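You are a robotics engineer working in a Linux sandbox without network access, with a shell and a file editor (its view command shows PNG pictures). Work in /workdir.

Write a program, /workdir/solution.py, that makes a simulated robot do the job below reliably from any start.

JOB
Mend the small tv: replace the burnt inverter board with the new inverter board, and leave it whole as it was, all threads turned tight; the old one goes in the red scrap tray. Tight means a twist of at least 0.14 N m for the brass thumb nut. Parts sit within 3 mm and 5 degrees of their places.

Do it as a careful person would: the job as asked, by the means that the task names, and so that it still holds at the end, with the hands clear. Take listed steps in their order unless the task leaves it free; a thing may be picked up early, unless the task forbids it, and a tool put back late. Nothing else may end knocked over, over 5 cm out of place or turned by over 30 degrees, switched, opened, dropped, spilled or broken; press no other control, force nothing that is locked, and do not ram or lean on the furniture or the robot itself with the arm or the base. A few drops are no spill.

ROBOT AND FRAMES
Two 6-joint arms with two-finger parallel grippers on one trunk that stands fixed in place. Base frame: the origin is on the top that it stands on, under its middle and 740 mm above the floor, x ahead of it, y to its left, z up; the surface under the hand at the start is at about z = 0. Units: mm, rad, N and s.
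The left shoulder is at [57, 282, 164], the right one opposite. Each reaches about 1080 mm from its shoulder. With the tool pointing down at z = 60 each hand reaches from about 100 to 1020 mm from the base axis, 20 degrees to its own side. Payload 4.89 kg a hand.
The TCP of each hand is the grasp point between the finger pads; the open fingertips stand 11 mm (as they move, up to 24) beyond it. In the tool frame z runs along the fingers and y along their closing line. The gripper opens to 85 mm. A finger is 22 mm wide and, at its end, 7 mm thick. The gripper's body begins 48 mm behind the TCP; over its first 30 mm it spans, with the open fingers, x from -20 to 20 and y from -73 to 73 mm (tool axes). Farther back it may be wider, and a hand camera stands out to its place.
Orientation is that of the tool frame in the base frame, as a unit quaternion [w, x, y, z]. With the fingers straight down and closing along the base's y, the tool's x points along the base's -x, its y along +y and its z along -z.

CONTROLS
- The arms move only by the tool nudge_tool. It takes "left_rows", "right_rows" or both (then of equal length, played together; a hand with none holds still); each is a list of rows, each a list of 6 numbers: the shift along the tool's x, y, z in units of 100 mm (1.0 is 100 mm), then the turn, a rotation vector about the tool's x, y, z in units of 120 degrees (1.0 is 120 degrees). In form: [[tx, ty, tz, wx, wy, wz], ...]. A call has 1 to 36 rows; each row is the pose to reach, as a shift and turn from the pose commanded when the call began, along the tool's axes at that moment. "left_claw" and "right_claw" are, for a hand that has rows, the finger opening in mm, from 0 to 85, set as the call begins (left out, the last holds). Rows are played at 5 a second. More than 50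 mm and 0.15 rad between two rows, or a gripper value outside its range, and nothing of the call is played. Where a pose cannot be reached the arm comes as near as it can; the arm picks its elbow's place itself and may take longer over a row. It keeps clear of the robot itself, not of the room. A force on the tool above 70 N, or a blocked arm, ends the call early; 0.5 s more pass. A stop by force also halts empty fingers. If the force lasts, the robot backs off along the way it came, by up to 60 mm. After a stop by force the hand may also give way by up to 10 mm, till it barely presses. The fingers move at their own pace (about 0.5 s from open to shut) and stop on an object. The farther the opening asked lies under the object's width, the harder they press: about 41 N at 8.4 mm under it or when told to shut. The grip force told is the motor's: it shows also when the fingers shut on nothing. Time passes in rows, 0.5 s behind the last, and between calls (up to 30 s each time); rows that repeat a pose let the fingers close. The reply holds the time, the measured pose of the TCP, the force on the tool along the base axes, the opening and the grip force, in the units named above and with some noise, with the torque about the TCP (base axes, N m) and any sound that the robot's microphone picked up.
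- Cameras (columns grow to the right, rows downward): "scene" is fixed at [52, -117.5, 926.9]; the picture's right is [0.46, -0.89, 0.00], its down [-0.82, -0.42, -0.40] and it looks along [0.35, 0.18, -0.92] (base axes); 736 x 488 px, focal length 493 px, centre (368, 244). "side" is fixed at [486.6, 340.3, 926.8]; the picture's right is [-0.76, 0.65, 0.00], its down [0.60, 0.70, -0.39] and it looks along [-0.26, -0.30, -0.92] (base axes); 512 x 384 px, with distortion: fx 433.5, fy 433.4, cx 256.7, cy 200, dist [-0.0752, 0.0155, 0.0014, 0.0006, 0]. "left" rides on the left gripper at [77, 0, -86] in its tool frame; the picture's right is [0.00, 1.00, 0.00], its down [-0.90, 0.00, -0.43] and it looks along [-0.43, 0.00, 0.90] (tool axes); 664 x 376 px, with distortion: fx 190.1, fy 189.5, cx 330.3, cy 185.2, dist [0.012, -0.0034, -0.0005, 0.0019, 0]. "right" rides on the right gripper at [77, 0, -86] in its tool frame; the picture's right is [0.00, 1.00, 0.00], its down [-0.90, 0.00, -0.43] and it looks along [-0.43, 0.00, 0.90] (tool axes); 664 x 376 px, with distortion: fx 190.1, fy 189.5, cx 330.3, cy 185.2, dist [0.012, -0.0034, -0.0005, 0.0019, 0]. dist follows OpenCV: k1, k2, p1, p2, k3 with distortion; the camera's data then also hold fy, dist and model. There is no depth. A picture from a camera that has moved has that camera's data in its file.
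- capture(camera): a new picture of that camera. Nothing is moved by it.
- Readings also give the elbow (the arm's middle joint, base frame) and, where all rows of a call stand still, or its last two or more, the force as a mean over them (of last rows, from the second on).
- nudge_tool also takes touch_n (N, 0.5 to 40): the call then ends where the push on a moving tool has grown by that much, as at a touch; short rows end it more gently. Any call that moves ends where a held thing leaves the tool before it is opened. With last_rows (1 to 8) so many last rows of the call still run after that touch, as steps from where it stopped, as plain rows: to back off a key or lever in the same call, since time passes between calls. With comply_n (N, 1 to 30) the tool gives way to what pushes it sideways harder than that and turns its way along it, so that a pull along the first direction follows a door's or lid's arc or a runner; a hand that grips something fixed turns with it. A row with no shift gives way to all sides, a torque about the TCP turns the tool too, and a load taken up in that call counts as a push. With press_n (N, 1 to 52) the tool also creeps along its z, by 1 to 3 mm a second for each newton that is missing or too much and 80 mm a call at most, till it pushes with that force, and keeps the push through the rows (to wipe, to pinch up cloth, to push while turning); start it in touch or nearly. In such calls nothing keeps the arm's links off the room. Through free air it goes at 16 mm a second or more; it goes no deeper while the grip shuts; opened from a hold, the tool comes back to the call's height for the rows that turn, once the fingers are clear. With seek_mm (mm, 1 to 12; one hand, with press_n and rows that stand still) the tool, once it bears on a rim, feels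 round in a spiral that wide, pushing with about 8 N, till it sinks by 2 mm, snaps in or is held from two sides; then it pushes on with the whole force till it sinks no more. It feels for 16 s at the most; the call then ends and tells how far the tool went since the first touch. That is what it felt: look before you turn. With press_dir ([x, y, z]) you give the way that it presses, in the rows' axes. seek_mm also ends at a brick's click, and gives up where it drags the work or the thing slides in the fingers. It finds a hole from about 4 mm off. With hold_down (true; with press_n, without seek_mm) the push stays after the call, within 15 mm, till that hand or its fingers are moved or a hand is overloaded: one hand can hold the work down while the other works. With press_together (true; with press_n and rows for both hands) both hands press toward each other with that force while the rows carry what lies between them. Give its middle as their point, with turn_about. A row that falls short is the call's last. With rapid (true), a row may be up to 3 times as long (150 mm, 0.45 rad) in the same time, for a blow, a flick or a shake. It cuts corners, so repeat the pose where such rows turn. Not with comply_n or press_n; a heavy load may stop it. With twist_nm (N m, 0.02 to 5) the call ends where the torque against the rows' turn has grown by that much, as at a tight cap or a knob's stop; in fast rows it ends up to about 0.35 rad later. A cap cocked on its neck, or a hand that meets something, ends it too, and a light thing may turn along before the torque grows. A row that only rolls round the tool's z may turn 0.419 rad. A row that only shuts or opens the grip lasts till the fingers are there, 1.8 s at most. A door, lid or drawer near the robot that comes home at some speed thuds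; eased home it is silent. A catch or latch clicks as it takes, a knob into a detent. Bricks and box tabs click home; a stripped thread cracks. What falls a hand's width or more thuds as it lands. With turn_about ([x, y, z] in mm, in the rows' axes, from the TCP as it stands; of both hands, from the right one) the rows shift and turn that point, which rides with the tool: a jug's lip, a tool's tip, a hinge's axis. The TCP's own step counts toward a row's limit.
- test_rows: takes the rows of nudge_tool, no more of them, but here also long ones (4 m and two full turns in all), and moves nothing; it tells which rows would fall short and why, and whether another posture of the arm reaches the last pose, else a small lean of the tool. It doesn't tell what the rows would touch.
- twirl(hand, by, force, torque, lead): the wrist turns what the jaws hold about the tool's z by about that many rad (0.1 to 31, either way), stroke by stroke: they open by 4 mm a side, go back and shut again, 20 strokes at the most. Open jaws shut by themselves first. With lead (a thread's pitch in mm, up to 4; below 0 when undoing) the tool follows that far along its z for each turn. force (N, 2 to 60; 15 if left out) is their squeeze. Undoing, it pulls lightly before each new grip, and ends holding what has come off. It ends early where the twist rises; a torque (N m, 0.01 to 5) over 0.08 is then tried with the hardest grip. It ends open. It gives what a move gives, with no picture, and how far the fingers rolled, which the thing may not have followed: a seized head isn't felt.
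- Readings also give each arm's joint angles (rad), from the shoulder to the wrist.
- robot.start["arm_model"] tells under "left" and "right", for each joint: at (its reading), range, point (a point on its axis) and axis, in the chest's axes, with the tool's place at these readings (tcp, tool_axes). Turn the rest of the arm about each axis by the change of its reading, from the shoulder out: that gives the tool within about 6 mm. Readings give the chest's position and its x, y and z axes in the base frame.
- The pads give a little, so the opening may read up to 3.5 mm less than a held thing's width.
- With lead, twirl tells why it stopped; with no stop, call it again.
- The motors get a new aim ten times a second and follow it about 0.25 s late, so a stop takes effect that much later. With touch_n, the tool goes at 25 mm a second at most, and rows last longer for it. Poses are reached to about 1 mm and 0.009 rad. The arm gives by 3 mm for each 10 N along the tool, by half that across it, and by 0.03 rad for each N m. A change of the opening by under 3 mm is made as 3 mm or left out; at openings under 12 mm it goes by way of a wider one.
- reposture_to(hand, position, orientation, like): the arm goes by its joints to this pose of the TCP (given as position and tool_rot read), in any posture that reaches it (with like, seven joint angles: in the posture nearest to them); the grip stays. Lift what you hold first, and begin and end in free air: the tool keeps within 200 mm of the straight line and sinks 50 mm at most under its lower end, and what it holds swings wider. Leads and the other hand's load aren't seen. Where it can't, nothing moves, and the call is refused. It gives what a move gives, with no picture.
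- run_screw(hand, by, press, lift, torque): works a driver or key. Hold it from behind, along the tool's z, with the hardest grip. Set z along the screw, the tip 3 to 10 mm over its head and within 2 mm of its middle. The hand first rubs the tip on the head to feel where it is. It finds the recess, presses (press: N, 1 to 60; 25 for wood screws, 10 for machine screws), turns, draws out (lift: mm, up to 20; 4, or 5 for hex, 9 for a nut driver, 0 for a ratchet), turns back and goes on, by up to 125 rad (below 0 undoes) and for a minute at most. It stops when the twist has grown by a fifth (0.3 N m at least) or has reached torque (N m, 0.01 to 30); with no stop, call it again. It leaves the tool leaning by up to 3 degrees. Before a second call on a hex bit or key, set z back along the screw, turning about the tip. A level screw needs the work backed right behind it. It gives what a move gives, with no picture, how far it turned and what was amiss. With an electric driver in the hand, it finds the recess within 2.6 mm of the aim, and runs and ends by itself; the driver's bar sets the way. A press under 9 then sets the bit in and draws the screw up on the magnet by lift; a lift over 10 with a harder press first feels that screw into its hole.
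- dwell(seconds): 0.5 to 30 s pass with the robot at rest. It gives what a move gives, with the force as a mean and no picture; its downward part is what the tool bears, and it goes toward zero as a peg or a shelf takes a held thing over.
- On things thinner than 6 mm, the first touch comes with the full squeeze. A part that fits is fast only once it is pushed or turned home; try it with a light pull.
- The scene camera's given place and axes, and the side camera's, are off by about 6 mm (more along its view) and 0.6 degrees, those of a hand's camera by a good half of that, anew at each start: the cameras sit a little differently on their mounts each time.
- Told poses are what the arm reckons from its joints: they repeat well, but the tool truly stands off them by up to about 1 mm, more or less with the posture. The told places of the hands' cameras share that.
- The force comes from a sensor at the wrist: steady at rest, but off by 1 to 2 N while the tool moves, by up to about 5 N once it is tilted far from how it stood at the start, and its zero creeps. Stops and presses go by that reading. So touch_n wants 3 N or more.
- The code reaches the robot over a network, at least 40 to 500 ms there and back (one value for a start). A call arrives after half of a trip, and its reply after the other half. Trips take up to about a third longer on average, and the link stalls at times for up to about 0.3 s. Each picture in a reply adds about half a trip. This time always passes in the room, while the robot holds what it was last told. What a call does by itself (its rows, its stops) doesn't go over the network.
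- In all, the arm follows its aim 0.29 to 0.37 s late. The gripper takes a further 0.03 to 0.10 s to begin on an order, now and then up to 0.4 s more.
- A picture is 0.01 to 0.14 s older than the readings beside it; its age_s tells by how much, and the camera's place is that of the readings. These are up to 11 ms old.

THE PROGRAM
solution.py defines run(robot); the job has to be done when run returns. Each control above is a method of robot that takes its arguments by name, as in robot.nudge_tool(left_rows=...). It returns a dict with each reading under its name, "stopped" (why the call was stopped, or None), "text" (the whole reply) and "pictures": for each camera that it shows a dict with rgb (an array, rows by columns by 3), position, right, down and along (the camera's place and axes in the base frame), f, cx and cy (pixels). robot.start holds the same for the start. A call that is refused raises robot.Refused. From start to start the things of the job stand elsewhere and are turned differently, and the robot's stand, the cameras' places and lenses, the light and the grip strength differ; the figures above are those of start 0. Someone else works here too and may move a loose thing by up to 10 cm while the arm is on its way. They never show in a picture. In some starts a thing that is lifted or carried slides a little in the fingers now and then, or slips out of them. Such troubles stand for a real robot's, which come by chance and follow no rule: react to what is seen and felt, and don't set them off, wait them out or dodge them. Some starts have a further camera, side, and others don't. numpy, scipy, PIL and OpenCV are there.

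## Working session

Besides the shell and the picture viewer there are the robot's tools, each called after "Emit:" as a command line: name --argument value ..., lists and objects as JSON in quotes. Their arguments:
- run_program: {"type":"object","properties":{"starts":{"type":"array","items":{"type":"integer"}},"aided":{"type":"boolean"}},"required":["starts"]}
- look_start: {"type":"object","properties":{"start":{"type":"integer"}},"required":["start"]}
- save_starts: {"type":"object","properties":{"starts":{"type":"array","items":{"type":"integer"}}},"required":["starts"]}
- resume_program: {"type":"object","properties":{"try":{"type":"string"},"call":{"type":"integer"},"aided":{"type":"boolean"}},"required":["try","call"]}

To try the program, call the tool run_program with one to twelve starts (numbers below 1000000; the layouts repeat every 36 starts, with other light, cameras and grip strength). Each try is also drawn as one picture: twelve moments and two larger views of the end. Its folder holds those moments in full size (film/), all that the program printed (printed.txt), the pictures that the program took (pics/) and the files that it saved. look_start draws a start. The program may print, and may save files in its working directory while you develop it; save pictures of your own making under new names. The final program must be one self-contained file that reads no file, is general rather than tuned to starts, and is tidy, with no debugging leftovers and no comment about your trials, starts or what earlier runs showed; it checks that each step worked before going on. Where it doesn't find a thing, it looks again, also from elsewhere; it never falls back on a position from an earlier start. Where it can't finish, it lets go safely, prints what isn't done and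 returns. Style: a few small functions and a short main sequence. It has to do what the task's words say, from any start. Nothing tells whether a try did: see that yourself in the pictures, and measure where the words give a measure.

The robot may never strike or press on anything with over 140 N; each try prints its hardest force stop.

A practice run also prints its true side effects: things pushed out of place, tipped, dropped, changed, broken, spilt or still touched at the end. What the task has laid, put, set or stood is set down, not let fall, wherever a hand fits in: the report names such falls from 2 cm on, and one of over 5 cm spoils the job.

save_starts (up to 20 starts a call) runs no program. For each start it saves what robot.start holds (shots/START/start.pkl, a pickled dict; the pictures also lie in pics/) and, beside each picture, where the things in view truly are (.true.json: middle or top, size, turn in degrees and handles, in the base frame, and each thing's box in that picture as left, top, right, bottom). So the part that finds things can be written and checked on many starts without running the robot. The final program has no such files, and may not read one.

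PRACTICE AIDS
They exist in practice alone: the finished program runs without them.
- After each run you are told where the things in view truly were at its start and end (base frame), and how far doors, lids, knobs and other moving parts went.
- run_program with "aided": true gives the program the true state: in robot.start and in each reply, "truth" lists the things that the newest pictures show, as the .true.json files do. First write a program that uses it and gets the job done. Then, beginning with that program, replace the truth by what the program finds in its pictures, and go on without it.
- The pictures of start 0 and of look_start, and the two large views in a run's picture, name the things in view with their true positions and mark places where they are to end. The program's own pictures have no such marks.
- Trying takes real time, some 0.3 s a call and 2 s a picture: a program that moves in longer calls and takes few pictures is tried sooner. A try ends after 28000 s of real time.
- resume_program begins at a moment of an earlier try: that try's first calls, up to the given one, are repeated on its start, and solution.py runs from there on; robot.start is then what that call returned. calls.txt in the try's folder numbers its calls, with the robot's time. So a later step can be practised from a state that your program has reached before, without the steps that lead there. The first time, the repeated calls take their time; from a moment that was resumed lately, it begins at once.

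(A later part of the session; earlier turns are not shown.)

View /workdir/pics/z.png

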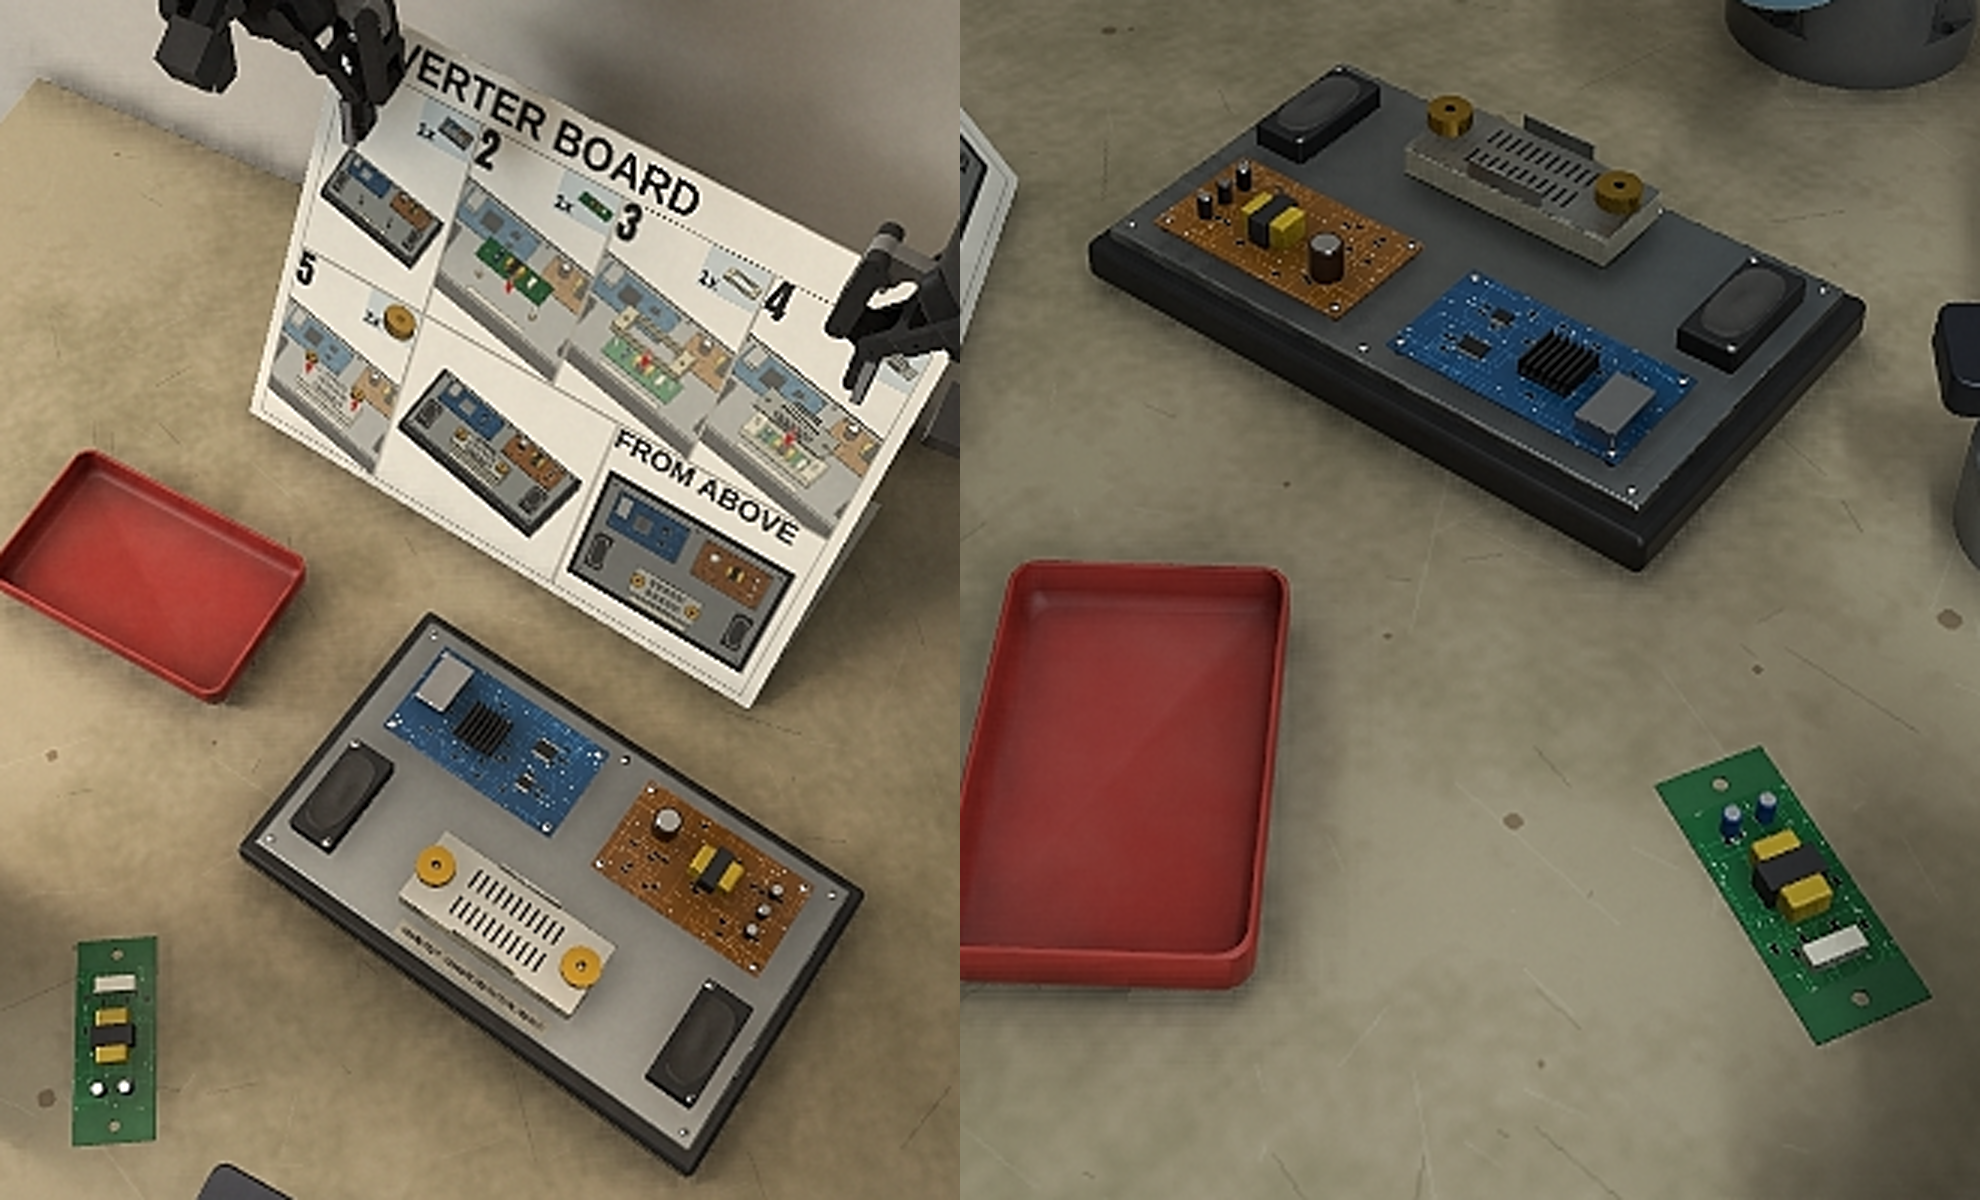

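```bash
mkdir -p /workdir/dev; cd /workdir; cat > dev/base.py <<'E'
import numpy as np, cv2, pickle
from scipy.spatial.transform import Rotation as Rot

def quat(q): return Rot.from_quat([q[1],q[2],q[3],q[0]]).as_matrix()
def down(yaw, tilt=0.0):
    """tool pointing down, yaw (deg) 0 = start orientation; tilt about tool y (deg)"""
    return Rot.from_euler('z',yaw,degrees=True).as_matrix()@np.diag([-1.,1,-1])@Rot.from_euler('y',tilt,degrees=True).as_matrix()

class Arm:
    def __init__(s, robot, name):
        s.robot=robot; s.name=name; s.take(robot.start)
    def take(s,r):
        s.r=r; n=s.name
        if n+'_position' in r:
            s.p=np.array(r[n+'_position'],float); s.R=quat(r[n+'_tool_rot'])
            s.F=np.array(r[n+'_force']); s.M=np.array(r[n+'_moment']); s.w=r[n+'_gripper_width']; s.q=r[n+'_joint angles']
        return r
    def rows(s,p,R,step=45,ang=0.14):
        d=s.R.T@(np.array(p,float)-s.p); w=Rot.from_matrix(s.R.T@R).as_rotvec()
        n=int(max(1,np.ceil(np.linalg.norm(d)/step),np.ceil(np.linalg.norm(w)/ang)))
        return [list(np.r_[d*k/n/100,w*k/n/np.radians(120)]) for k in range(1,n+1)]
    def go(s,p,R=None,claw=None,step=45,hold=0,**kw):
        R=s.R if R is None else R
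        while True:
            rows=s.rows(p,R,step); rows+= [rows[-1]]*hold
            a={s.name+'_rows':rows[:36]}
            if claw is not None: a[s.name+'_claw']=claw
            r=s.take(s.robot.nudge_tool(**a,**kw))
            if len(rows)<=36 or r['stopped']: return r
    def claw(s,w,n=1):
        return s.take(s.robot.nudge_tool(**{s.name+'_rows':[[0]*6]*n,s.name+'_claw':w}))
    def say(s,t=''):
        print(t,'p',np.round(s.p,1),'F',s.F,'M',s.M,'w',s.w,'ff',s.r.get(s.name+'_finger_force'),'stop',s.r['stopped'],'t',s.r.get('clock'))
def thing(r,name):
    return [t for t in r['truth'] if t['name']==name and 'centre' in t]
E
cat > dev/e1.py <<'E'
def run(robot):
    print(robot.start.keys())
    print(robot.start['truth'])
    A=Arm(robot,'right')
    c=thing(robot.start,'steel cover')[0]
    yaw=c['yaw']+90
    cen=np.array(c['centre'])
    print([m for m in dir(robot)])
    r=A.go([cen[0]+60,cen[1],300],down(0)); print(r['text'], list(r['pictures']))
    r=robot.capture(camera='right'); print(r['text'], r.keys())
    for y,h,t,dx in [(yaw,150,0,0),(yaw,100,0,0),(yaw+90,100,0,0),(yaw+180,100,0,0),(yaw+180,110,-25,0),(yaw+90,110,-25,0)]:
        r=A.go([cen[0],cen[1],h],down(y,t)); A.say(); print(A.q)
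        r=robot.capture(camera='right')
    r=robot.capture(camera='scene')
    print(r['truth'])
E
cat dev/base.py dev/e1.py > solution.py
```

```text
(no output)
```

Emit:
run_program --starts '[0]' --aided true

```text
start 0: the program ran to its end; ended at 16 s after 15 calls; force stops 0; side effects: none; picture: runs/003_start0/film.png
truly, at the start (base frame, mm): small television middle [320.0, -55.0, 32.0], turned -98.0 degrees; new inverter board middle [108.0, 137.0, 7.0], turned 31.0 degrees; insulating frame middle [270.0, -47.0, 46.0], turned -98.0 degrees; steel cover middle [270.0, -47.0, 59.0], turned -98.0 degrees; brass thumb nut middle [278.0, 4.0, 61.0], turned -98.0 degrees; brass thumb nut middle [263.0, -99.0, 61.0], turned -98.0 degrees; red scrap tray top [386.0, 283.0, 4.0], turned 88.0 degrees; leaflet middle [608.0, 73.0, 133.0], turned -97.0 degrees; red scrap tray middle [386.0, 283.0, 13.0], turned 88.0 degrees
truly, at the end (base frame, mm): small television middle [320.0, -55.0, 32.0], turned -98.0 degrees; new inverter board middle [108.0, 137.0, 7.0], turned 31.0 degrees; insulating frame middle [270.0, -47.0, 46.0], turned -98.0 degrees; steel cover middle [270.0, -47.0, 59.0], turned -98.0 degrees; brass thumb nut middle [278.0, 4.0, 61.0], turned -98.0 degrees; brass thumb nut middle [263.0, -99.0, 61.0], turned -98.0 degrees; burnt inverter board middle [270.0, -47.0, 44.0], turned -98.0 degrees; red scrap tray top [386.0, 283.0, 4.0], turned 88.0 degrees; leaflet middle [608.0, 73.0, 133.0], turned -97.0 degrees; red scrap tray middle [386.0, 283.0, 13.0], turned 88.0 degrees
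574, 0.651]
right_elbow: [16.9, -444.1, 585.9]
right joints allow a turn about the tool's z of: [2.269, -3.665]
chest position: [-0.0, -0.3, 163.9]
chest axes: [[1.0, 0.0, 0.0], [0.0, 1.0, 0.0], [0.0, 0.0, 1.0]] []
taken dict_keys(['stopped', 'text', 'taken', 'truth', 'pictures'])
 p [269.1 -47.1 150.1] F [ 0.  -0.4  0.4] M [0.05 0.   0.01] w 85.0 ff 0.0 stop None t 3.5
[0.74, -0.077, 0.0, 2.169, 2.086, 1.567, 0.881]
 p [270.1 -46.6 100.3] F [ 1.   0.2 -0.1] M [-0.03  0.15  0.01] w 85.0 ff 0.1 stop None t 4.7
[0.738, 0.005, 0.0, 2.248, 2.255, 1.569, 0.88]
 p [270.4 -47.   99.9] F [ 1.   0.  -0.2] M [0.01 0.13 0.01] w 85.0 ff 0.1 stop None t 7.8
[0.738, 0.007, 0.0, 2.246, 2.251, 1.571, -0.696]
 p [269.9 -47.1 100.4] F [ 0.2  0.3 -0.5] M [-0.05  0.02  0.01] w 85.0 ff 0.1 stop None t 11.0
[0.74, 0.005, 0.0, 2.244, 2.248, 1.573, -2.265]
 p [269.9 -47.2 110. ] F [ 1.3 -0.3 -1. ] M [ 0.05  0.23 -0.03] w 85.0 ff 0.1 stop None t 12.6
[0.569, 0.089, 0.0, 2.093, 1.85, 1.29, -2.475]
 p [270.8 -46.9 110.3] F [ 0.8 -0.4  0.2] M [0.02 0.1  0.05] w 85.0 ff 0.0 stop None t 15.8
[0.534, -0.141, 0.0, 2.515, 2.651, 1.236, -0.85]
[{'name': 'small television', 'centre': [320.0, -55.0, 32.0], 'size': [340.0, 210.0, 64.0], 'yaw': -98.0, 'tilt': 0, 'foot_top_z': [0.0, 64.0]}, {'name': 'new inverter board', 'centre': [108.0, 137.0, 7.0], 'size': [124.0, 50.0, 15.0], 'yaw': 31.0, 'tilt': 0, 'foot_top_z': [0.0, 15.0]}, {'name': 'insulating frame', 'centre': [270.0, -47.0, 46.0], 'size': [124.0, 50.0, 15.0], 'yaw': -98.0, 'tilt': 0, 'foot_top_z': [39.0, 54.0]}, {'name': 'steel cover', 'centre': [270.0, -47.0, 59.0], 'size': [124.0, 50.0, 11.0], 'yaw': -98.0, 'tilt': 0, 'foot_top_z': [54.0, 65.0]}, {'name': 'brass thumb nut', 'centre': [278.0, 4.0, 61.0], 'size': [22.0, 22.0, 13.0], 'yaw': -98.0, 'tilt':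 0, 'foot_top_z': [55.0, 68.0]}, {'name': 'brass thumb nut', 'centre': [263.0, -99.0, 61.0], 'size': [22.0, 22.0, 13.0], 'yaw': -98.0, 'tilt': 0, 'foot_top_z': [55.0, 68.0]}, {'name': 'burnt inverter board', 'centre': [270.0, -47.0, 44.0], 'size': [124.0, 50.0, 15.0], 'yaw': -98.0, 'tilt': 0, 'foot_top_z': [37.0, 52.0]}, {'name': 'red scrap tray', 'top': [386.0, 283.0, 4.0], 'size': [178.0, 108.0], 'yaw': 88.0}, {'name': 'leaflet', 'centre': [608.0, 73.0, 133.0], 'size': [420.0, 193.0, 265.0], 'yaw': -97.0, 'tilt': 0, 'foot_top_z': [0.0, 265.0]}, {'name': 'red scrap tray', 'centre': [386.0, 283.0, 13.0], 'size': [190.0, 120.0, 25.0], 'yaw': 88.0, 'tilt': 0, 'foot_top_z': [0.0, 25.0]}]
```

```bash
cd /workdir; ls runs/003_start0 runs/003_start0/pics; cat runs/003_start0/calls.txt | cut -c1-150; head -c 2500 runs/003_start0/printed.txt | tail -c 1300; python3 - <<'E'
import cv2,numpy as np,glob
f=sorted(glob.glob('runs/003_start0/pics/*right.png'))
print(f)
ims=[cv2.resize(cv2.imread(x),None,fx=1.5,fy=1.5,interpolation=cv2.INTER_CUBIC) for x in f[-6:]]
cv2.imwrite('pics/z.png',np.vstack([np.hstack(ims[i:i+2]) for i in (0,2,4)]))
E
```

```text
runs/003_start0:
calls.txt
film
film.png
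pics
printed.txt
solution.py

runs/003_start0/pics:
000_left.json
000_left.png
000_right.json
000_right.png
000_scene.json
000_scene.png
000_side.json
000_side.png
002_right.json
002_right.png
004_right.json
004_right.png
006_right.json
006_right.png
009_right.json
009_right.png
011_right.json
011_right.png
013_right.json
013_right.png
016_right.json
016_right.png
017_scene.json
017_scene.png
1 1.9 s nudge_tool
2 1.9 s capture
3 3.5 s nudge_tool
4 3.5 s capture
5 4.7 s nudge_tool
6 4.7 s capture
7 7.8 s nudge_tool
8 7.9 s capture
9 11.0 s nudge_tool
10 11.1 s capture
11 12.6 s nudge_tool
12 12.6 s capture
13 15.8 s nudge_tool
14 15.8 s capture
15 15.9 s capture
: -98.0, 'tilt': 0, 'foot_top_z': [55.0, 68.0]}, {'name': 'red scrap tray', 'top': [386.0, 283.0, 4.0], 'size': [178.0, 108.0], 'yaw': 88.0}, {'name': 'leaflet', 'centre': [608.0, 73.0, 133.0], 'size': [420.0, 193.0, 265.0], 'yaw': -97.0, 'tilt': 0, 'foot_top_z': [0.0, 265.0]}, {'name': 'red scrap tray', 'centre': [386.0, 283.0, 13.0], 'size': [190.0, 120.0, 25.0], 'yaw': 88.0, 'tilt': 0, 'foot_top_z': [0.0, 25.0]}]
['Refused', '__class__', '__delattr__', '__dict__', '__dir__', '__doc__', '__eq__', '__firstlineno__', '__format__', '__ge__', '__getattr__', '__getattribute__', '__getstate__', '__gt__', '__hash__', '__init__', '__init_subclass__', '__le__', '__lt__', '__module__', '__ne__', '__new__', '__reduce__', '__reduce_ex__', '__repr__', '__setattr__', '__sizeof__', '__static_attributes__', '__str__', '__subclasshook__', '__weakref__', '_answer', '_n', 'start']
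clock: 1.9
left_position: [607.7, 272.3, 257.4]
left_tool_rot: [0.0, 0.0, 1.0, 0.0]
left_force: [0.3, 0.3, 0.0]
left_moment: [-0.04, 0.05, 0.0]
left_gripper_width: 85.0
left_finger_force: 0.0
left_joint angles: [0.024, 0.161, 0.0, 1.627, 1.787, 1.571, 0.023]
left_elbow: [128.2, 411.1, 584.0]
right_position: [330.1, -46.9, 299.9]
right_tool_rot: [0.002, 0.0, 1.0, -0.001]
right_force: [0.6, -0.2, -0.2]
right_moment: [0.02['runs/003_start0/pics/000_right.png', 'runs/003_start0/pics/002_right.png', 'runs/003_start0/pics/004_right.png', 'runs/003_start0/pics/006_right.png', 'runs/003_start0/pics/009_right.png', 'runs/003_start0/pics/011_right.png', 'runs/003_start0/pics/013_right.png', 'runs/003_start0/pics/016_right.png']
```

View /workdir/pics/z.png

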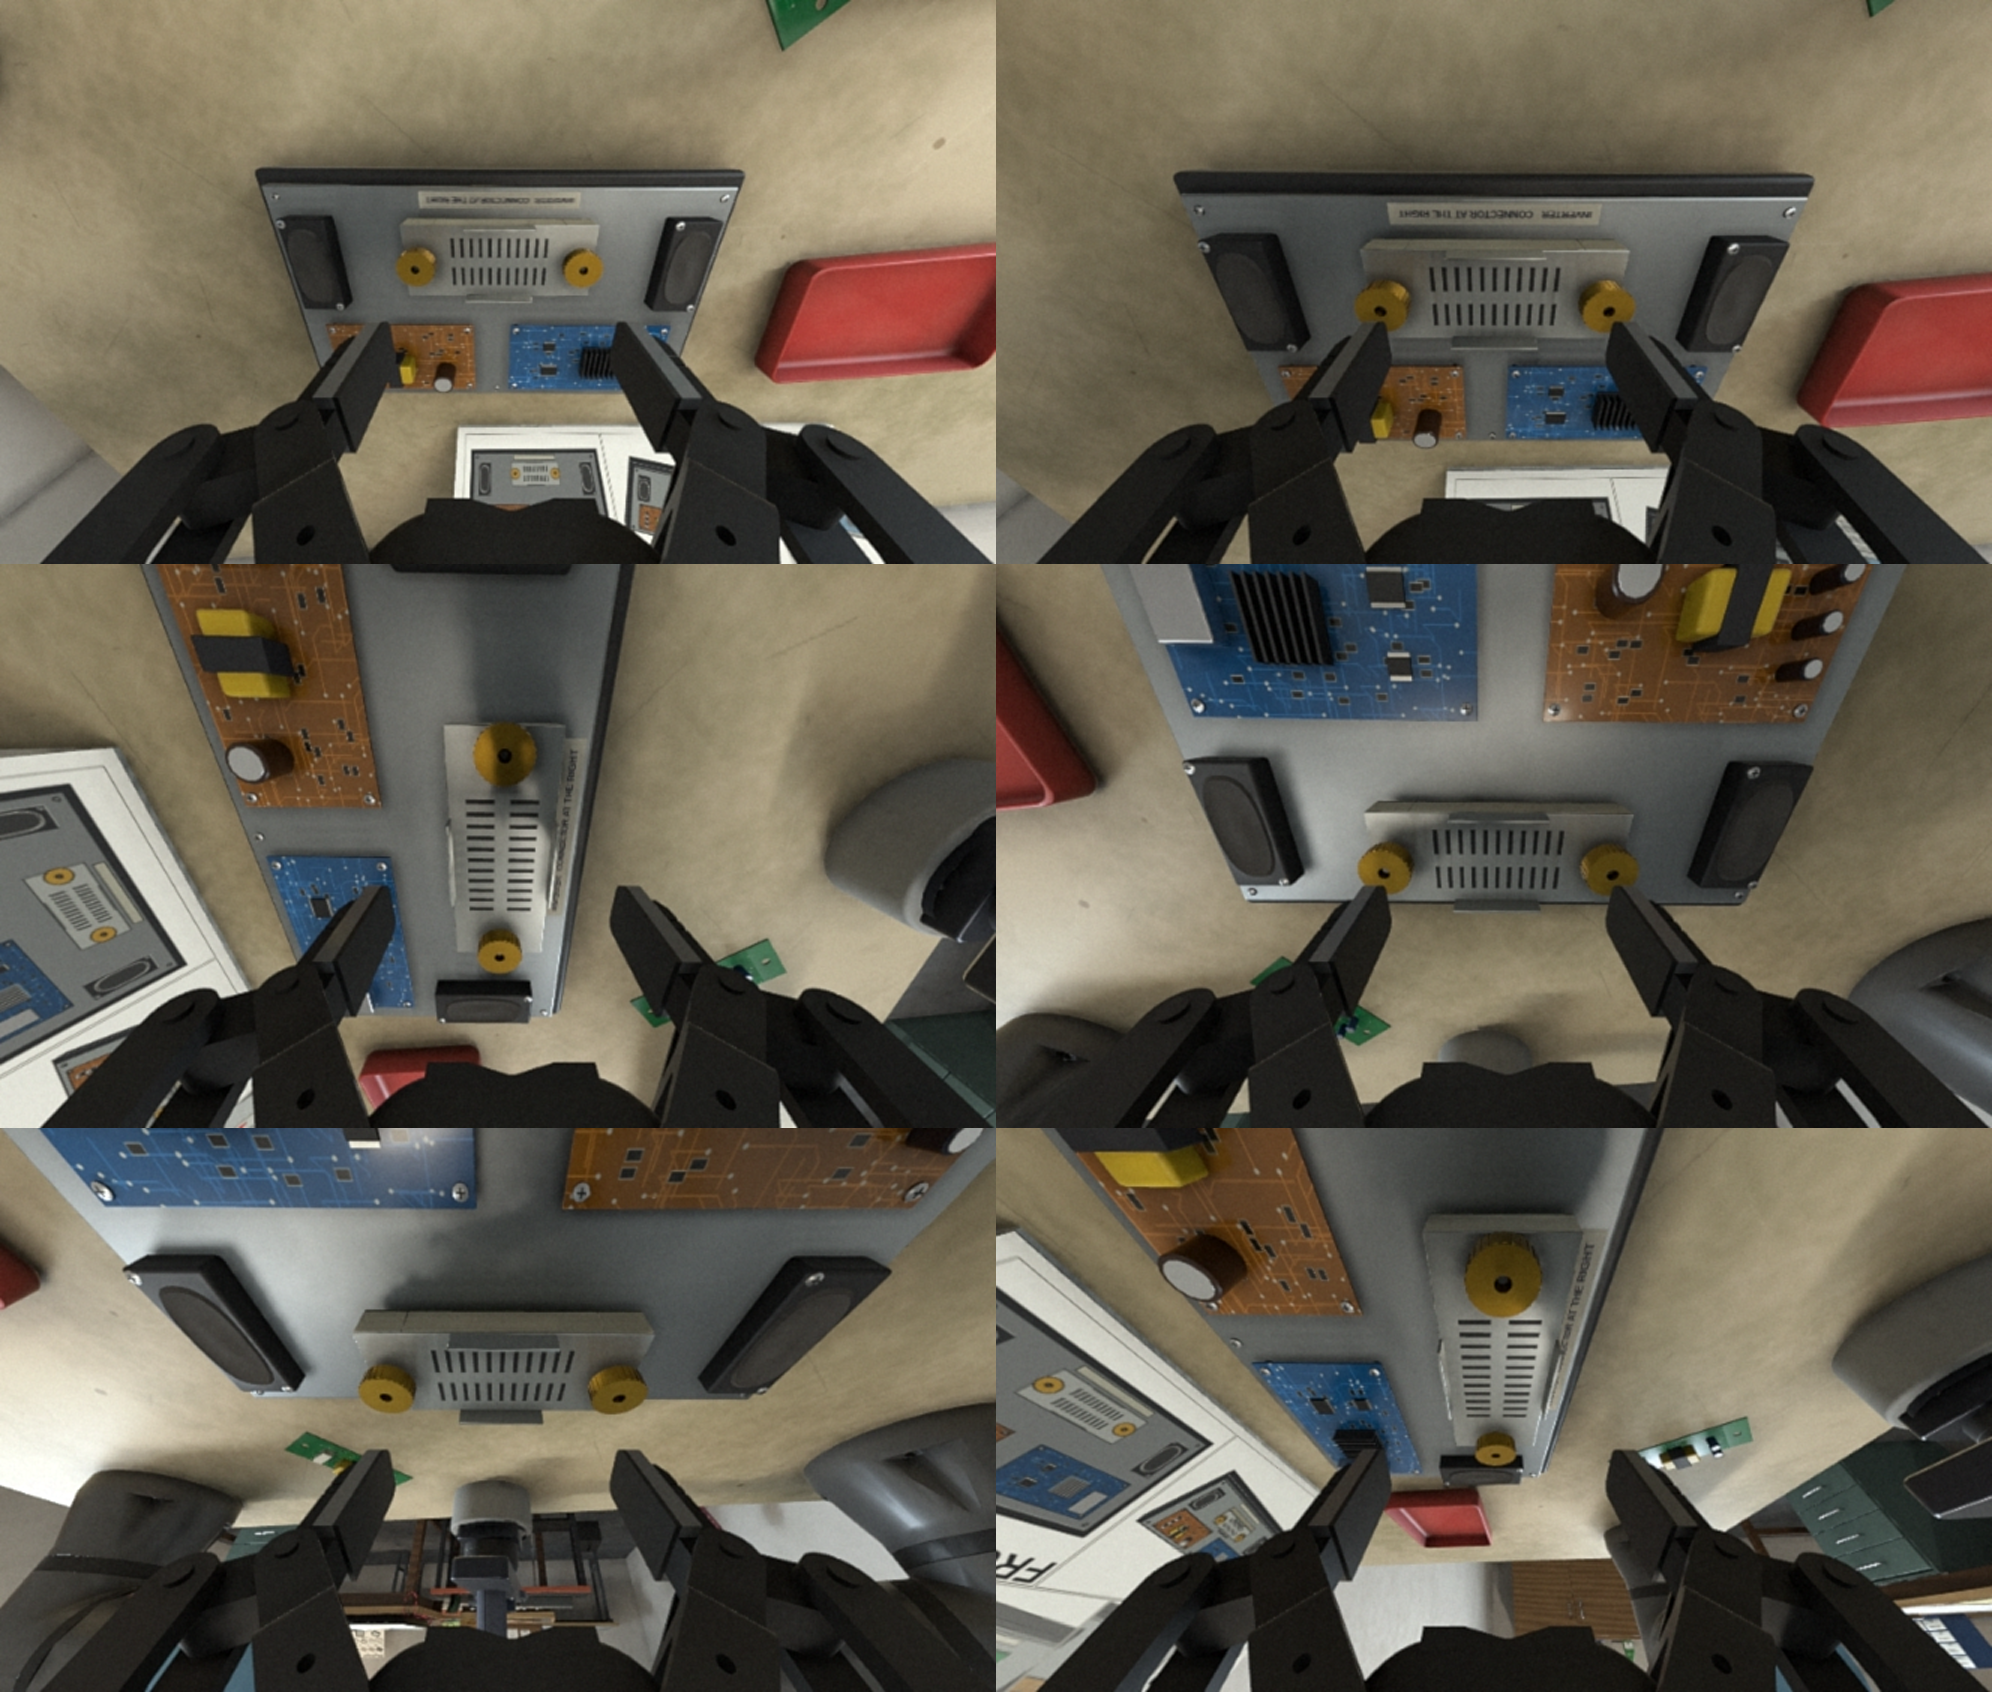

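```bash
cd /workdir; cat > dev/e2.py <<'E'
def extra(r):
    print('   >>',[l for l in r['text'].split('\n') if not l.startswith(('left_','right_','chest','clock'))], [k for k in r if not k.startswith(('left_','right_','chest','clock'))])
def run(robot):
    A=Arm(robot,'right')
    c=thing(robot.start,'steel cover')[0]
    yaw=c['yaw']+90
    cen=np.array(c['centre'])
    nuts=[np.array(t['centre']) for t in thing(robot.start,'brass thumb nut')]
    A.go([330,-330,200],down(yaw))
    for w in (0,22,50,60,85):
        A.go([330,-330,35],down(yaw),claw=w,hold=3); A.say('above')
        r=A.go([330,-330,0],down(yaw),step=2,touch_n=4); A.say('touch %d'%w); 
    extra(r)
    A.go([330,-330,130],down(yaw),claw=36)
    for i,n in enumerate(nuts):
        A.go([n[0],n[1],120],down(yaw),claw=36); A.go([n[0],n[1],120],down(yaw))
        A.go([n[0],n[1],82],down(yaw),step=10); A.say('at nut')
        robot.capture(camera='right')
        A.claw(15); A.say('grip')
        robot.capture(camera='right')
        for k in range(4):
            r=A.take(robot.twirl(hand='right',by=-15,force=40,lead=-1.0)); A.say('twirl'); extra(r); print(A.q)
            r2=robot.capture(camera='right'); print(thing(r2,'brass thumb nut'))
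            if A.w<25: break
        A.go(A.p+[0,0,40],step=10); A.say('lifted')
        r2=robot.capture(camera='right'); print(thing(r2,'brass thumb nut'))
        A.go([300+60*i,-330,130],down(yaw))
        A.go([300+60*i,-330,40],down(yaw))
        robot.capture(camera='right')
        r=A.go([300+60*i,-330,20],down(yaw),step=2,touch_n=4); A.say('set')
        A.claw(40)
        A.go([300+60*i,-330,60],down(yaw))
        r2=robot.capture(camera='right'); print(thing(r2,'brass thumb nut'))
        A.go([300+60*i,-330,130],down(yaw))
    A.go([cen[0],cen[1],100],down(yaw),claw=85)
    robot.capture(camera='right')
E
cat dev/base.py dev/e2.py > solution.py
```

```text
(no output)
```

Emit:
run_program --starts '[0]' --aided true

```text
start 0: the program did not end by itself; ended at 18562 s after 16834 calls; force stops 0; side effects: iv nut0 is still touched; picture: runs/004_start0/film.png
truly, at the start (base frame, mm): small television middle [320.0, -55.0, 32.0], turned -98.0 degrees; new inverter board middle [108.0, 137.0, 7.0], turned 31.0 degrees; insulating frame middle [270.0, -47.0, 46.0], turned -98.0 degrees; steel cover middle [270.0, -47.0, 59.0], turned -98.0 degrees; brass thumb nut middle [278.0, 4.0, 61.0], turned -98.0 degrees; brass thumb nut middle [263.0, -99.0, 61.0], turned -98.0 degrees; red scrap tray top [386.0, 283.0, 4.0], turned 88.0 degrees; leaflet middle [608.0, 73.0, 133.0], turned -97.0 degrees; red scrap tray middle [386.0, 283.0, 13.0], turned 88.0 degrees
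truly, at the end (base frame, mm): small television middle [319.0, -55.0, 32.0], turned -98.0 degrees; new inverter board middle [108.0, 137.0, 7.0], turned 31.0 degrees; insulating frame middle [270.0, -48.0, 46.0], turned -98.0 degrees; steel cover middle [270.0, -48.0, 59.0], turned -98.0 degrees; brass thumb nut middle [132.0, -138.0, 46.0], turned -10.0 degrees; brass thumb nut middle [262.0, -99.0, 61.0], turned -98.0 degrees; burnt inverter board middle [270.0, -48.0, 44.0], turned -98.0 degrees; red scrap tray top [386.0, 283.0, 4.0], turned 88.0 degrees; leaflet middle [608.0, 73.0, 133.0], turned -97.0 degrees; red scrap tray middle [386.0, 283.0, 13.0], turned 88.0 degrees
 the row's line, as far along as the tool got"] ['stopped', 'text', "right joints allow a turn about the tool's z of", 'stopped in row 15 (right hand)', 'truth', 'pictures']
at nut p [278.6   3.6  82. ] F [-0.1 -0.8  0.3] M [ 0.1  -0.02  0.01] w 36.0 ff 0.2 stop None t 29.4
grip p [278.4   3.9  82.4] F [ 0.  -1.2  0.9] M [0.14 0.01 0.  ] w 22.0 ff 31.8 stop None t 30.6
twirl p [277.5   3.7  84.7] F [ 0.5 -0.9  0. ] M [0.13 0.07 0.  ] w 34.3 ff 0.1 stop None t 98.4
   >> ['fingers rolled: -14.992', 'strokes: 6'] ['stopped', 'text', 'fingers rolled', 'strokes', 'truth', 'pictures']
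[0.813, 0.141, 0.0, 2.152, 2.306, 1.574, -1.48]
[{'name': 'brass thumb nut', 'centre': [277.0, 4.0, 63.0], 'size': [22.0, 22.0, 13.0], 'yaw': 41.0, 'tilt': 0, 'foot_top_z': [57.0, 70.0]}, {'name': 'brass thumb nut', 'centre': [262.0, -99.0, 61.0], 'size': [22.0, 22.0, 13.0], 'yaw': -98.0, 'tilt': 0, 'foot_top_z': [55.0, 68.0]}]
twirl p [278.    3.6  87.2] F [ 0.2 -0.3  0.6] M [ 0.03  0.02 -0.01] w 34.3 ff 0.2 stop None t 162.0
   >> ['fingers rolled: -13.788', 'strokes: 5'] ['stopped', 'text', 'fingers rolled', 'strokes', 'truth', 'pictures']
[0.805, 0.136, 0.0, 2.15, 2.299, 1.56, -2.702]
[{'name': 'brass thumb nut', 'centre': [277.0, 4.0, 65.0], 'size': [22.0, 22.0, 13.0], 'yaw': 111.0, 'tilt': 0, 'foot_top_z': [59.0, 72.0]}, {'name': 'brass thumb nut', 'centre': [262.0, -99.0, 61.0], 'size': [22.0, 22.0, 13.0], 'yaw': -98.0, 'tilt': 0, 'foot_top_z': [55.0, 68.0]}]
twirl p [278.    3.7  94. ] F [ 0.8 -0.1 -0.5] M [ 0.    0.11 -0.02] w 22.0 ff 41.2 stop it has come off its thread and is still held t 208.4
   >> ['fingers rolled: -9.425', 'strokes: 4', 'stopped: it has come off its thread and is still held'] ['stopped', 'text', 'fingers rolled', 'strokes', 'truth', 'pictures']
[0.805, 0.124, 0.0, 2.14, 2.272, 1.559, -2.7]
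[{'name': 'brass thumb nut', 'centre': [277.0, 4.0, 72.0], 'size': [22.0, 22.0, 13.0], 'yaw': -69.0, 'tilt': 1, 'foot_top_z': [65.0, 78.0]}, {'name': 'brass thumb nut', 'centre': [262.0, -99.0, 61.0], 'size': [22.0, 22.0, 13.0], 'yaw': -98.0, 'tilt': 0, 'foot_top_z': [55.0, 68.0]}]
lifted p [277.5   3.4 134.7] F [ 0.  -0.6 -1.1] M [ 0.07  0.   -0.02] w 22.0 ff 40.8 stop None t 210.0
[{'name': 'brass thumb nut', 'centre': [277.0, 4.0, 112.0], 'size': [22.0, 22.0, 13.0], 'yaw': -69.0, 'tilt': 1, 'foot_top_z': [106.0, 119.0]}, {'name': 'brass thumb nut', 'centre': [262.0, -99.0, 61.0], 'size': [22.0, 22.0, 13.0], 'yaw': -98.0, 'tilt': 0, 'foot_top_z': [55.0, 68.0]}]
```

```bash
cd /workdir; head -c 2500 runs/004_start0/printed.txt; sed -n 20,45p runs/004_start0/calls.txt; ls runs/004_start0/pics | head -30; du -sh runs
```

```text
above p [ 329.5 -330.1   35.7] F [ 1.1 -0.2  0.6] M [0.03 0.15 0.01] w 0.0 ff 32.7 stop None t 4.4
touch 0 p [ 330.  -330.5   23.6] F [0.7 0.1 0.1] M [-0.01  0.06  0.  ] w 0.0 ff 32.7 stop stopped in row 8 (right hand): the force on the tool changed by as much as was asked; the commanded pose now lies on the row's line, as far along as the tool got t 6.6
above p [ 329.8 -330.4   35. ] F [ 0.1 -0.2 -0.6] M [ 0.04  0.02 -0.01] w 22.0 ff 0.0 stop None t 8.1
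touch 22 p [ 330.4 -330.    24. ] F [ 1.4 -0.5  1.1] M [0.07 0.17 0.01] w 22.0 ff 0.0 stop stopped in row 8 (right hand): the force on the tool changed by as much as was asked; the commanded pose now lies on the row's line, as far along as the tool got t 10.2
above p [ 329.4 -329.9   35. ] F [ 0.5  0.6 -0.2] M [-0.09  0.07  0.  ] w 50.0 ff 0.0 stop None t 11.7
touch 50 p [ 330.2 -329.8   20.7] F [ 1.2 -0.2  0.4] M [0.02 0.1  0.02] w 50.0 ff 0.1 stop stopped in row 10 (right hand): the force on the tool changed by as much as was asked; the commanded pose now lies on the row's line, as far along as the tool got t 14.2
above p [ 329.6 -329.6   35.1] F [ 0.9 -0.8  0. ] M [0.12 0.12 0.01] w 59.8 ff 0.1 stop None t 15.7
touch 60 p [ 330.  -330.8   19.1] F [ 1.1 -0.2  0.1] M [0.02 0.11 0.  ] w 59.8 ff 0.3 stop stopped in row 11 (right hand): the force on the tool changed by as much as was asked; the commanded pose now lies on the row's line, as far along as the tool got t 18.5
above p [ 329.2 -329.9   34.5] F [ 0.7 -0.6 -1.1] M [0.06 0.11 0.  ] w 85.0 ff 0.0 stop None t 20.0
touch 85 p [ 330.2 -330.    10.7] F [ 0.4 -1.1  0.2] M [0.14 0.02 0.01] w 85.0 ff 0.3 stop stopped in row 15 (right hand): the force on the tool changed by as much as was asked; the commanded pose now lies on the row's line, as far along as the tool got t 23.5
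   >> ["right joints allow a turn about the tool's z of: [2.967, -2.967]", "stopped in row 15 (right hand): the force on the tool changed by as much as was asked; the commanded pose now lies on the row's line, as far along as the tool got"] ['stopped', 'text', "right joints allow a turn about the tool's z of", 'stopped in row 15 (right hand)', 'truth', 'pictures']
at nut p [278.6   3.6  82. ] F [-0.1 -0.8  0.3] M [ 0.1  -0.02  0.01] w 36.0 ff 0.2 stop None t 29.4
grip p [278.4   3.9  82.4] F [ 0.  -1.2  0.9] M [0.14 0.01 0.  ] w 22.0 ff 31.8 stop None t 30.6
twirl p [277.5   3.7  84.7] F [ 0.5 -0.9  0. ] M [0.13 0.07 0.  ] w 34.3 ff 0.1 stop None t 98.4
   >> ['fingers rolled: -14.992',20 98.5 s capture
21 162.0 s twirl
22 162.1 s capture
23 208.4 s twirl
24 208.5 s capture
25 210.0 s nudge_tool
26 210.0 s capture
27 211.4 s nudge_tool
28 212.2 s nudge_tool
29 212.3 s capture
30 213.4 s nudge_tool
31 214.5 s nudge_tool
32 215.6 s nudge_tool
33 216.7 s nudge_tool
34 217.8 s nudge_tool
35 218.9 s nudge_tool
36 220.0 s nudge_tool
37 221.1 s nudge_tool
38 222.2 s nudge_tool
39 223.2 s nudge_tool
40 224.3 s nudge_tool
41 225.4 s nudge_tool
42 226.5 s nudge_tool
43 227.6 s nudge_tool
44 228.7 s nudge_tool
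45 229.8 s nudge_tool
000_left.json
000_left.png
000_right.json
000_right.png
000_scene.json
000_scene.png
000_side.json
000_side.png
020_right.json
020_right.png
023_right.json
023_right.png
026_right.json
026_right.png
029_right.json
029_right.png
032_right.json
032_right.png
034_right.json
034_right.png
037_right.json
037_right.png
18M	runs
```

```bash
cd /workdir; cat > dev/mont.py <<'E'
import cv2,numpy as np,sys,glob
def mont(files,crop=None,scale=1.0,cols=3,out='/workdir/pics/z.png',label=True):
    ims=[]
    for f in files:
        im=cv2.imread(f) if isinstance(f,str) else f
        if crop: im=im[crop[1]:crop[3],crop[0]:crop[2]]
        im=cv2.resize(im,None,fx=scale,fy=scale,interpolation=cv2.INTER_CUBIC if scale>1 else cv2.INTER_AREA)
        if label and isinstance(f,str): cv2.putText(im,f.split('/')[-1][:-4],(4,14),0,0.5,(255,255,0),1)
        ims.append(im)
    h=max(i.shape[0] for i in ims); w=max(i.shape[1] for i in ims)
    ims=[cv2.copyMakeBorder(i,0,h-i.shape[0]+2,0,w-i.shape[1]+2,0) for i in ims]
    while len(ims)%cols: ims.append(ims[0]*0)
    cv2.imwrite(out,np.vstack([np.hstack(ims[i:i+cols]) for i in range(0,len(ims),cols)]))
E
python3 -c "
import sys; sys.path.insert(0,'dev')
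from mont import *
f=sorted(glob.glob('runs/004_start0/pics/*right.png'))[1:7]
mont(f,(220,130,440,320),2.2)"
```

```text
(no output)
```

View /workdir/pics/z.png

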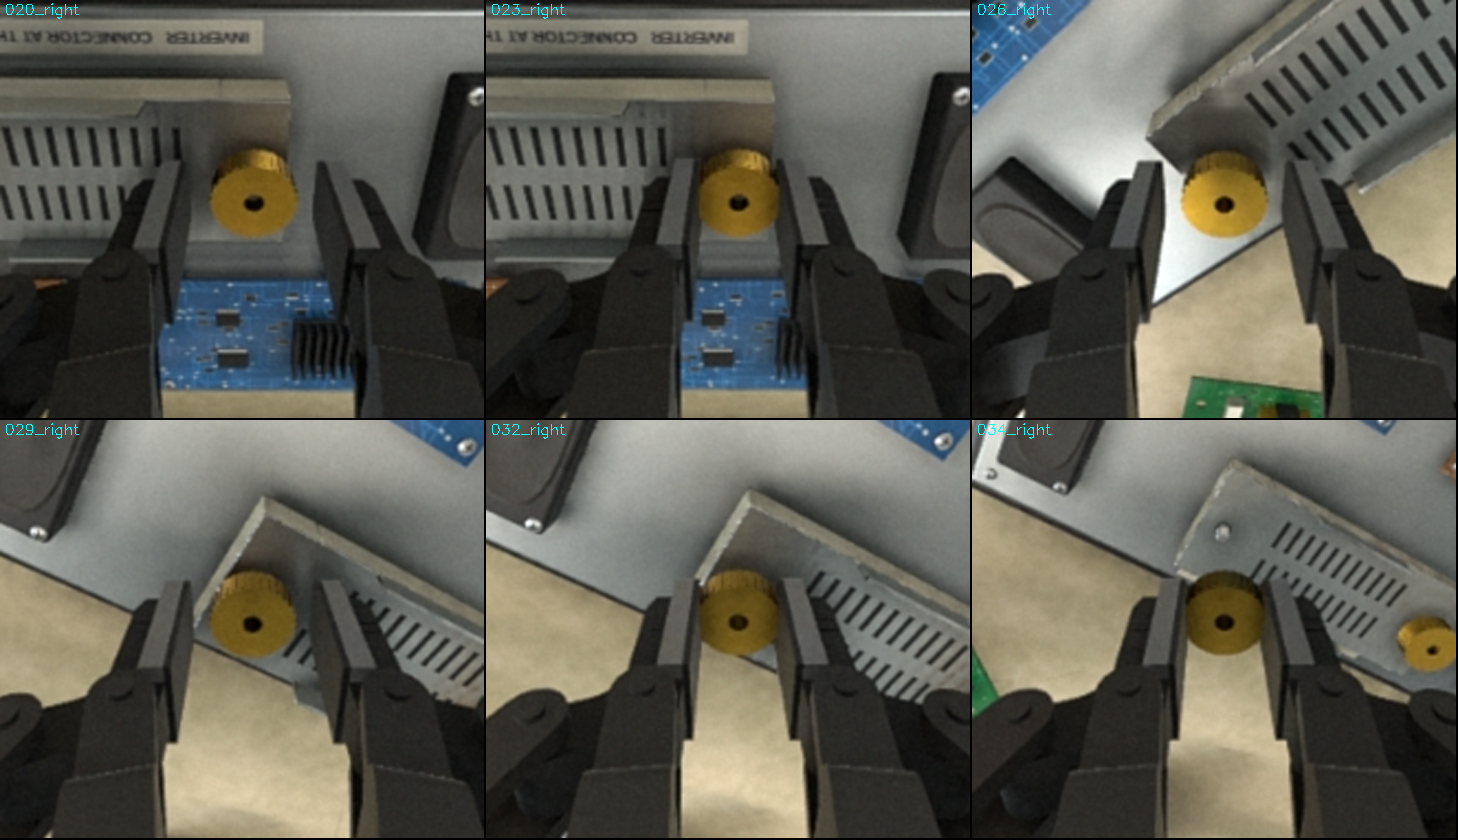

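```bash
cd /workdir; cat > dev/base.py <<'E'
import numpy as np, cv2, pickle, time
from scipy.spatial.transform import Rotation as Rot

class Guard:
    """development only: bounds calls and real time, logs timing"""
    def __init__(s,robot,calls=400,secs=1200):
        s._r=robot; s.start=robot.start; s.Refused=robot.Refused; s._c=calls; s._t=time.time(); s._s=secs; s._n=0; s.spent={}
    def __getattr__(s,name):
        def f(**kw):
            s._n+=1
            if s._n>s._c or time.time()-s._t>s._s: raise SystemExit('budget')
            t=time.time(); r=getattr(s._r,name)(**kw); a=s.spent.setdefault(name,[0,0.]); a[0]+=1; a[1]+=time.time()-t
            return r
        return f
    def report(s): print('real',round(time.time()-s._t),{k:(v[0],round(v[1],1)) for k,v in s.spent.items()})

def quat(q): return Rot.from_quat([q[1],q[2],q[3],q[0]]).as_matrix()
def down(yaw, tilt=0.0):
    return Rot.from_euler('z',yaw,degrees=True).as_matrix()@np.diag([-1.,1,-1])@Rot.from_euler('y',tilt,degrees=True).as_matrix()
def wrap(a): return (a+180)%360-180

class Arm:
    def __init__(s, robot, name):
        s.robot=robot; s.name=name; s.take(robot.start); s.reset()
    def take(s,r):
        s.r=r; n=s.name
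        s.p=np.array(r[n+'_position'],float); s.R=quat(r[n+'_tool_rot'])
        s.F=np.array(r[n+'_force']); s.M=np.array(r[n+'_moment']); s.w=r[n+'_gripper_width']; s.q=r[n+'_joint angles']
        return r
    def reset(s):
        rough=np.degrees(s.q[0]-s.q[6])*(1 if s.name=='right' else -1)
        y=s.R[:,1]; yaw=np.degrees(np.arctan2(-y[0],y[1]))
        s.yaw=rough+wrap(yaw-rough); s.tilt=np.degrees(np.arcsin(s.R[2,0]))
        s.aim=s.p.copy(); s.Ra=s.R.copy()
    def go(s,p=None,yaw=None,tilt=0,claw=None,step=45,turn=8,hold=0,**kw):
        p=s.aim if p is None else np.array(p,float); yaw=s.yaw if yaw is None else yaw
        a=np.r_[s.aim,s.yaw,s.tilt]; b=np.r_[p,yaw,tilt]; d=b-a
        n=int(max(1,np.ceil(np.linalg.norm(d[:3])/step),np.ceil(np.linalg.norm(d[3:])/turn)))
        path=[a+d*k/n for k in range(1,n+1)]+[b]*hold
        for i in range(0,len(path),36):
            part=path[i:i+36]
            rows=[list(np.r_[s.Ra.T@(x[:3]-s.aim)/100,Rot.from_matrix(s.Ra.T@down(x[3],x[4])).as_rotvec()/np.radians(120)]) for x in part]
            args={s.name+'_rows':rows}
            if claw is not None: args[s.name+'_claw']=claw
            r=s.take(s.robot.nudge_tool(**args,**kw))
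            x=part[-1]
            if r['stopped'] or 'press_n' in kw: s.reset(); break
            if np.linalg.norm(s.p-x[:3])>15: s.say('SHORT'); print(r['text']); raise SystemExit('short')
            s.aim=x[:3].copy(); s.yaw=x[3]; s.tilt=x[4]; s.Ra=down(x[3],x[4])
        return r
    def claw(s,w,n=1):
        return s.take(s.robot.nudge_tool(**{s.name+'_rows':[[0]*6]*n,s.name+'_claw':w}))
    def say(s,t=''):
        print(t,'p',np.round(s.p,1),'e',np.round(s.p-s.aim,1),'F',s.F,'M',s.M,'w',s.w,'ff',s.r.get(s.name+'_finger_force'),'q7',s.q[6],'stop',(s.r['stopped'] or '')[:70],'t',s.r.get('clock'))
def thing(r,name):
    return [t for t in r['truth'] if t['name']==name and 'centre' in t]
def brief(r,*names):
    print('   ',[(t['name'][:9],t['centre'],t['yaw'],t['tilt']) for t in r.get('truth',[]) if 'centre' in t and any(n in t['name'] for n in names)])
def extra(r):
    print('   >>',[l for l in r['text'].split('\n') if not l.startswith(('left_','right_','chest','clock','right joints','left joints'))])
def run(robot):
    g=Guard(robot)
    try: main(g)
    except SystemExit as e: print('EXIT',e)
    g.report()
E
cat > dev/e3.py <<'E'
def main(robot):
    A=Arm(robot,'right')
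    cap=lambda: robot.capture(camera='right')
    yaw=-8
    A.say('begin'); print(A.yaw,A.tilt)
    def park(xy,z):
        A.go([xy[0],xy[1],130],yaw); A.go([xy[0],xy[1],z+8])
        r=A.go([xy[0],xy[1],z-8],step=2,touch_n=4); A.say('set')
    A.go([277,4,135],yaw); A.say(); robot.report()
    park((300,-330),27); A.claw(40); A.go([300,-330,60]); brief(cap(),'nut')
    A.go([300,-330,130])
    n=[262.3,-99.2]
    A.go([*n,120],-100,claw=34); A.say()
    A.go([*n,82],step=10); A.say(); A.claw(0); A.say('grip'); brief(cap(),'nut'); robot.report()
    z=82
    for k in range(8):
        z+=0.8*320/360
        A.go([*n,z],220,turn=23,rapid=True); A.say('stroke')
        A.go([*n,z+4]); A.say('pull')
        if abs(A.F[2])<3: break
        A.go([*n,z]); A.claw(32); A.go([*n,z],-100,turn=23); A.claw(0); A.say('regrip')
    robot.report()
    A.go([*n,130]); brief(cap(),'nut')
    park((360,-330),27); A.claw(40); A.go([360,-330,60]); brief(cap(),'nut')
    A.go([360,-330,130])
    c=[269.6,-47.6]
    A.go([*c,100],yaw+90,claw=70); cap()
    A.go([*c,100],yaw); cap()
    A.go([*c,77],step=10); A.say('at cover'); A.claw(40); A.say('grip'); cap()
    A.go([*c,110],step=5); A.say('lift'); brief(cap(),'cover','frame')
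    park((450,-400),24); cap(); A.claw(70); A.go([450,-400,60]); brief(cap(),'cover'); A.go([450,-400,130])
    A.go([*c,100],yaw+90,claw=70); cap()
    A.go([*c,100],yaw); cap()
    A.go([*c,63],step=10); A.say('at frame'); A.claw(40); A.say('grip'); cap()
    A.go([*c,110],step=5); A.say('lift'); brief(cap(),'burnt','frame')
    park((360,-450),24); cap(); A.claw(70); A.go([360,-450,60]); brief(cap(),'frame'); A.go([360,-450,130])
    A.go([*c,100],yaw+90,claw=70); cap()
    A.go([*c,80],yaw); cap()
    A.go([*c,90],yaw,-35); cap()
    A.go([*c,100],yaw); cap()
E
cat dev/base.py dev/e3.py > solution.py
```

```text
(no output)
```

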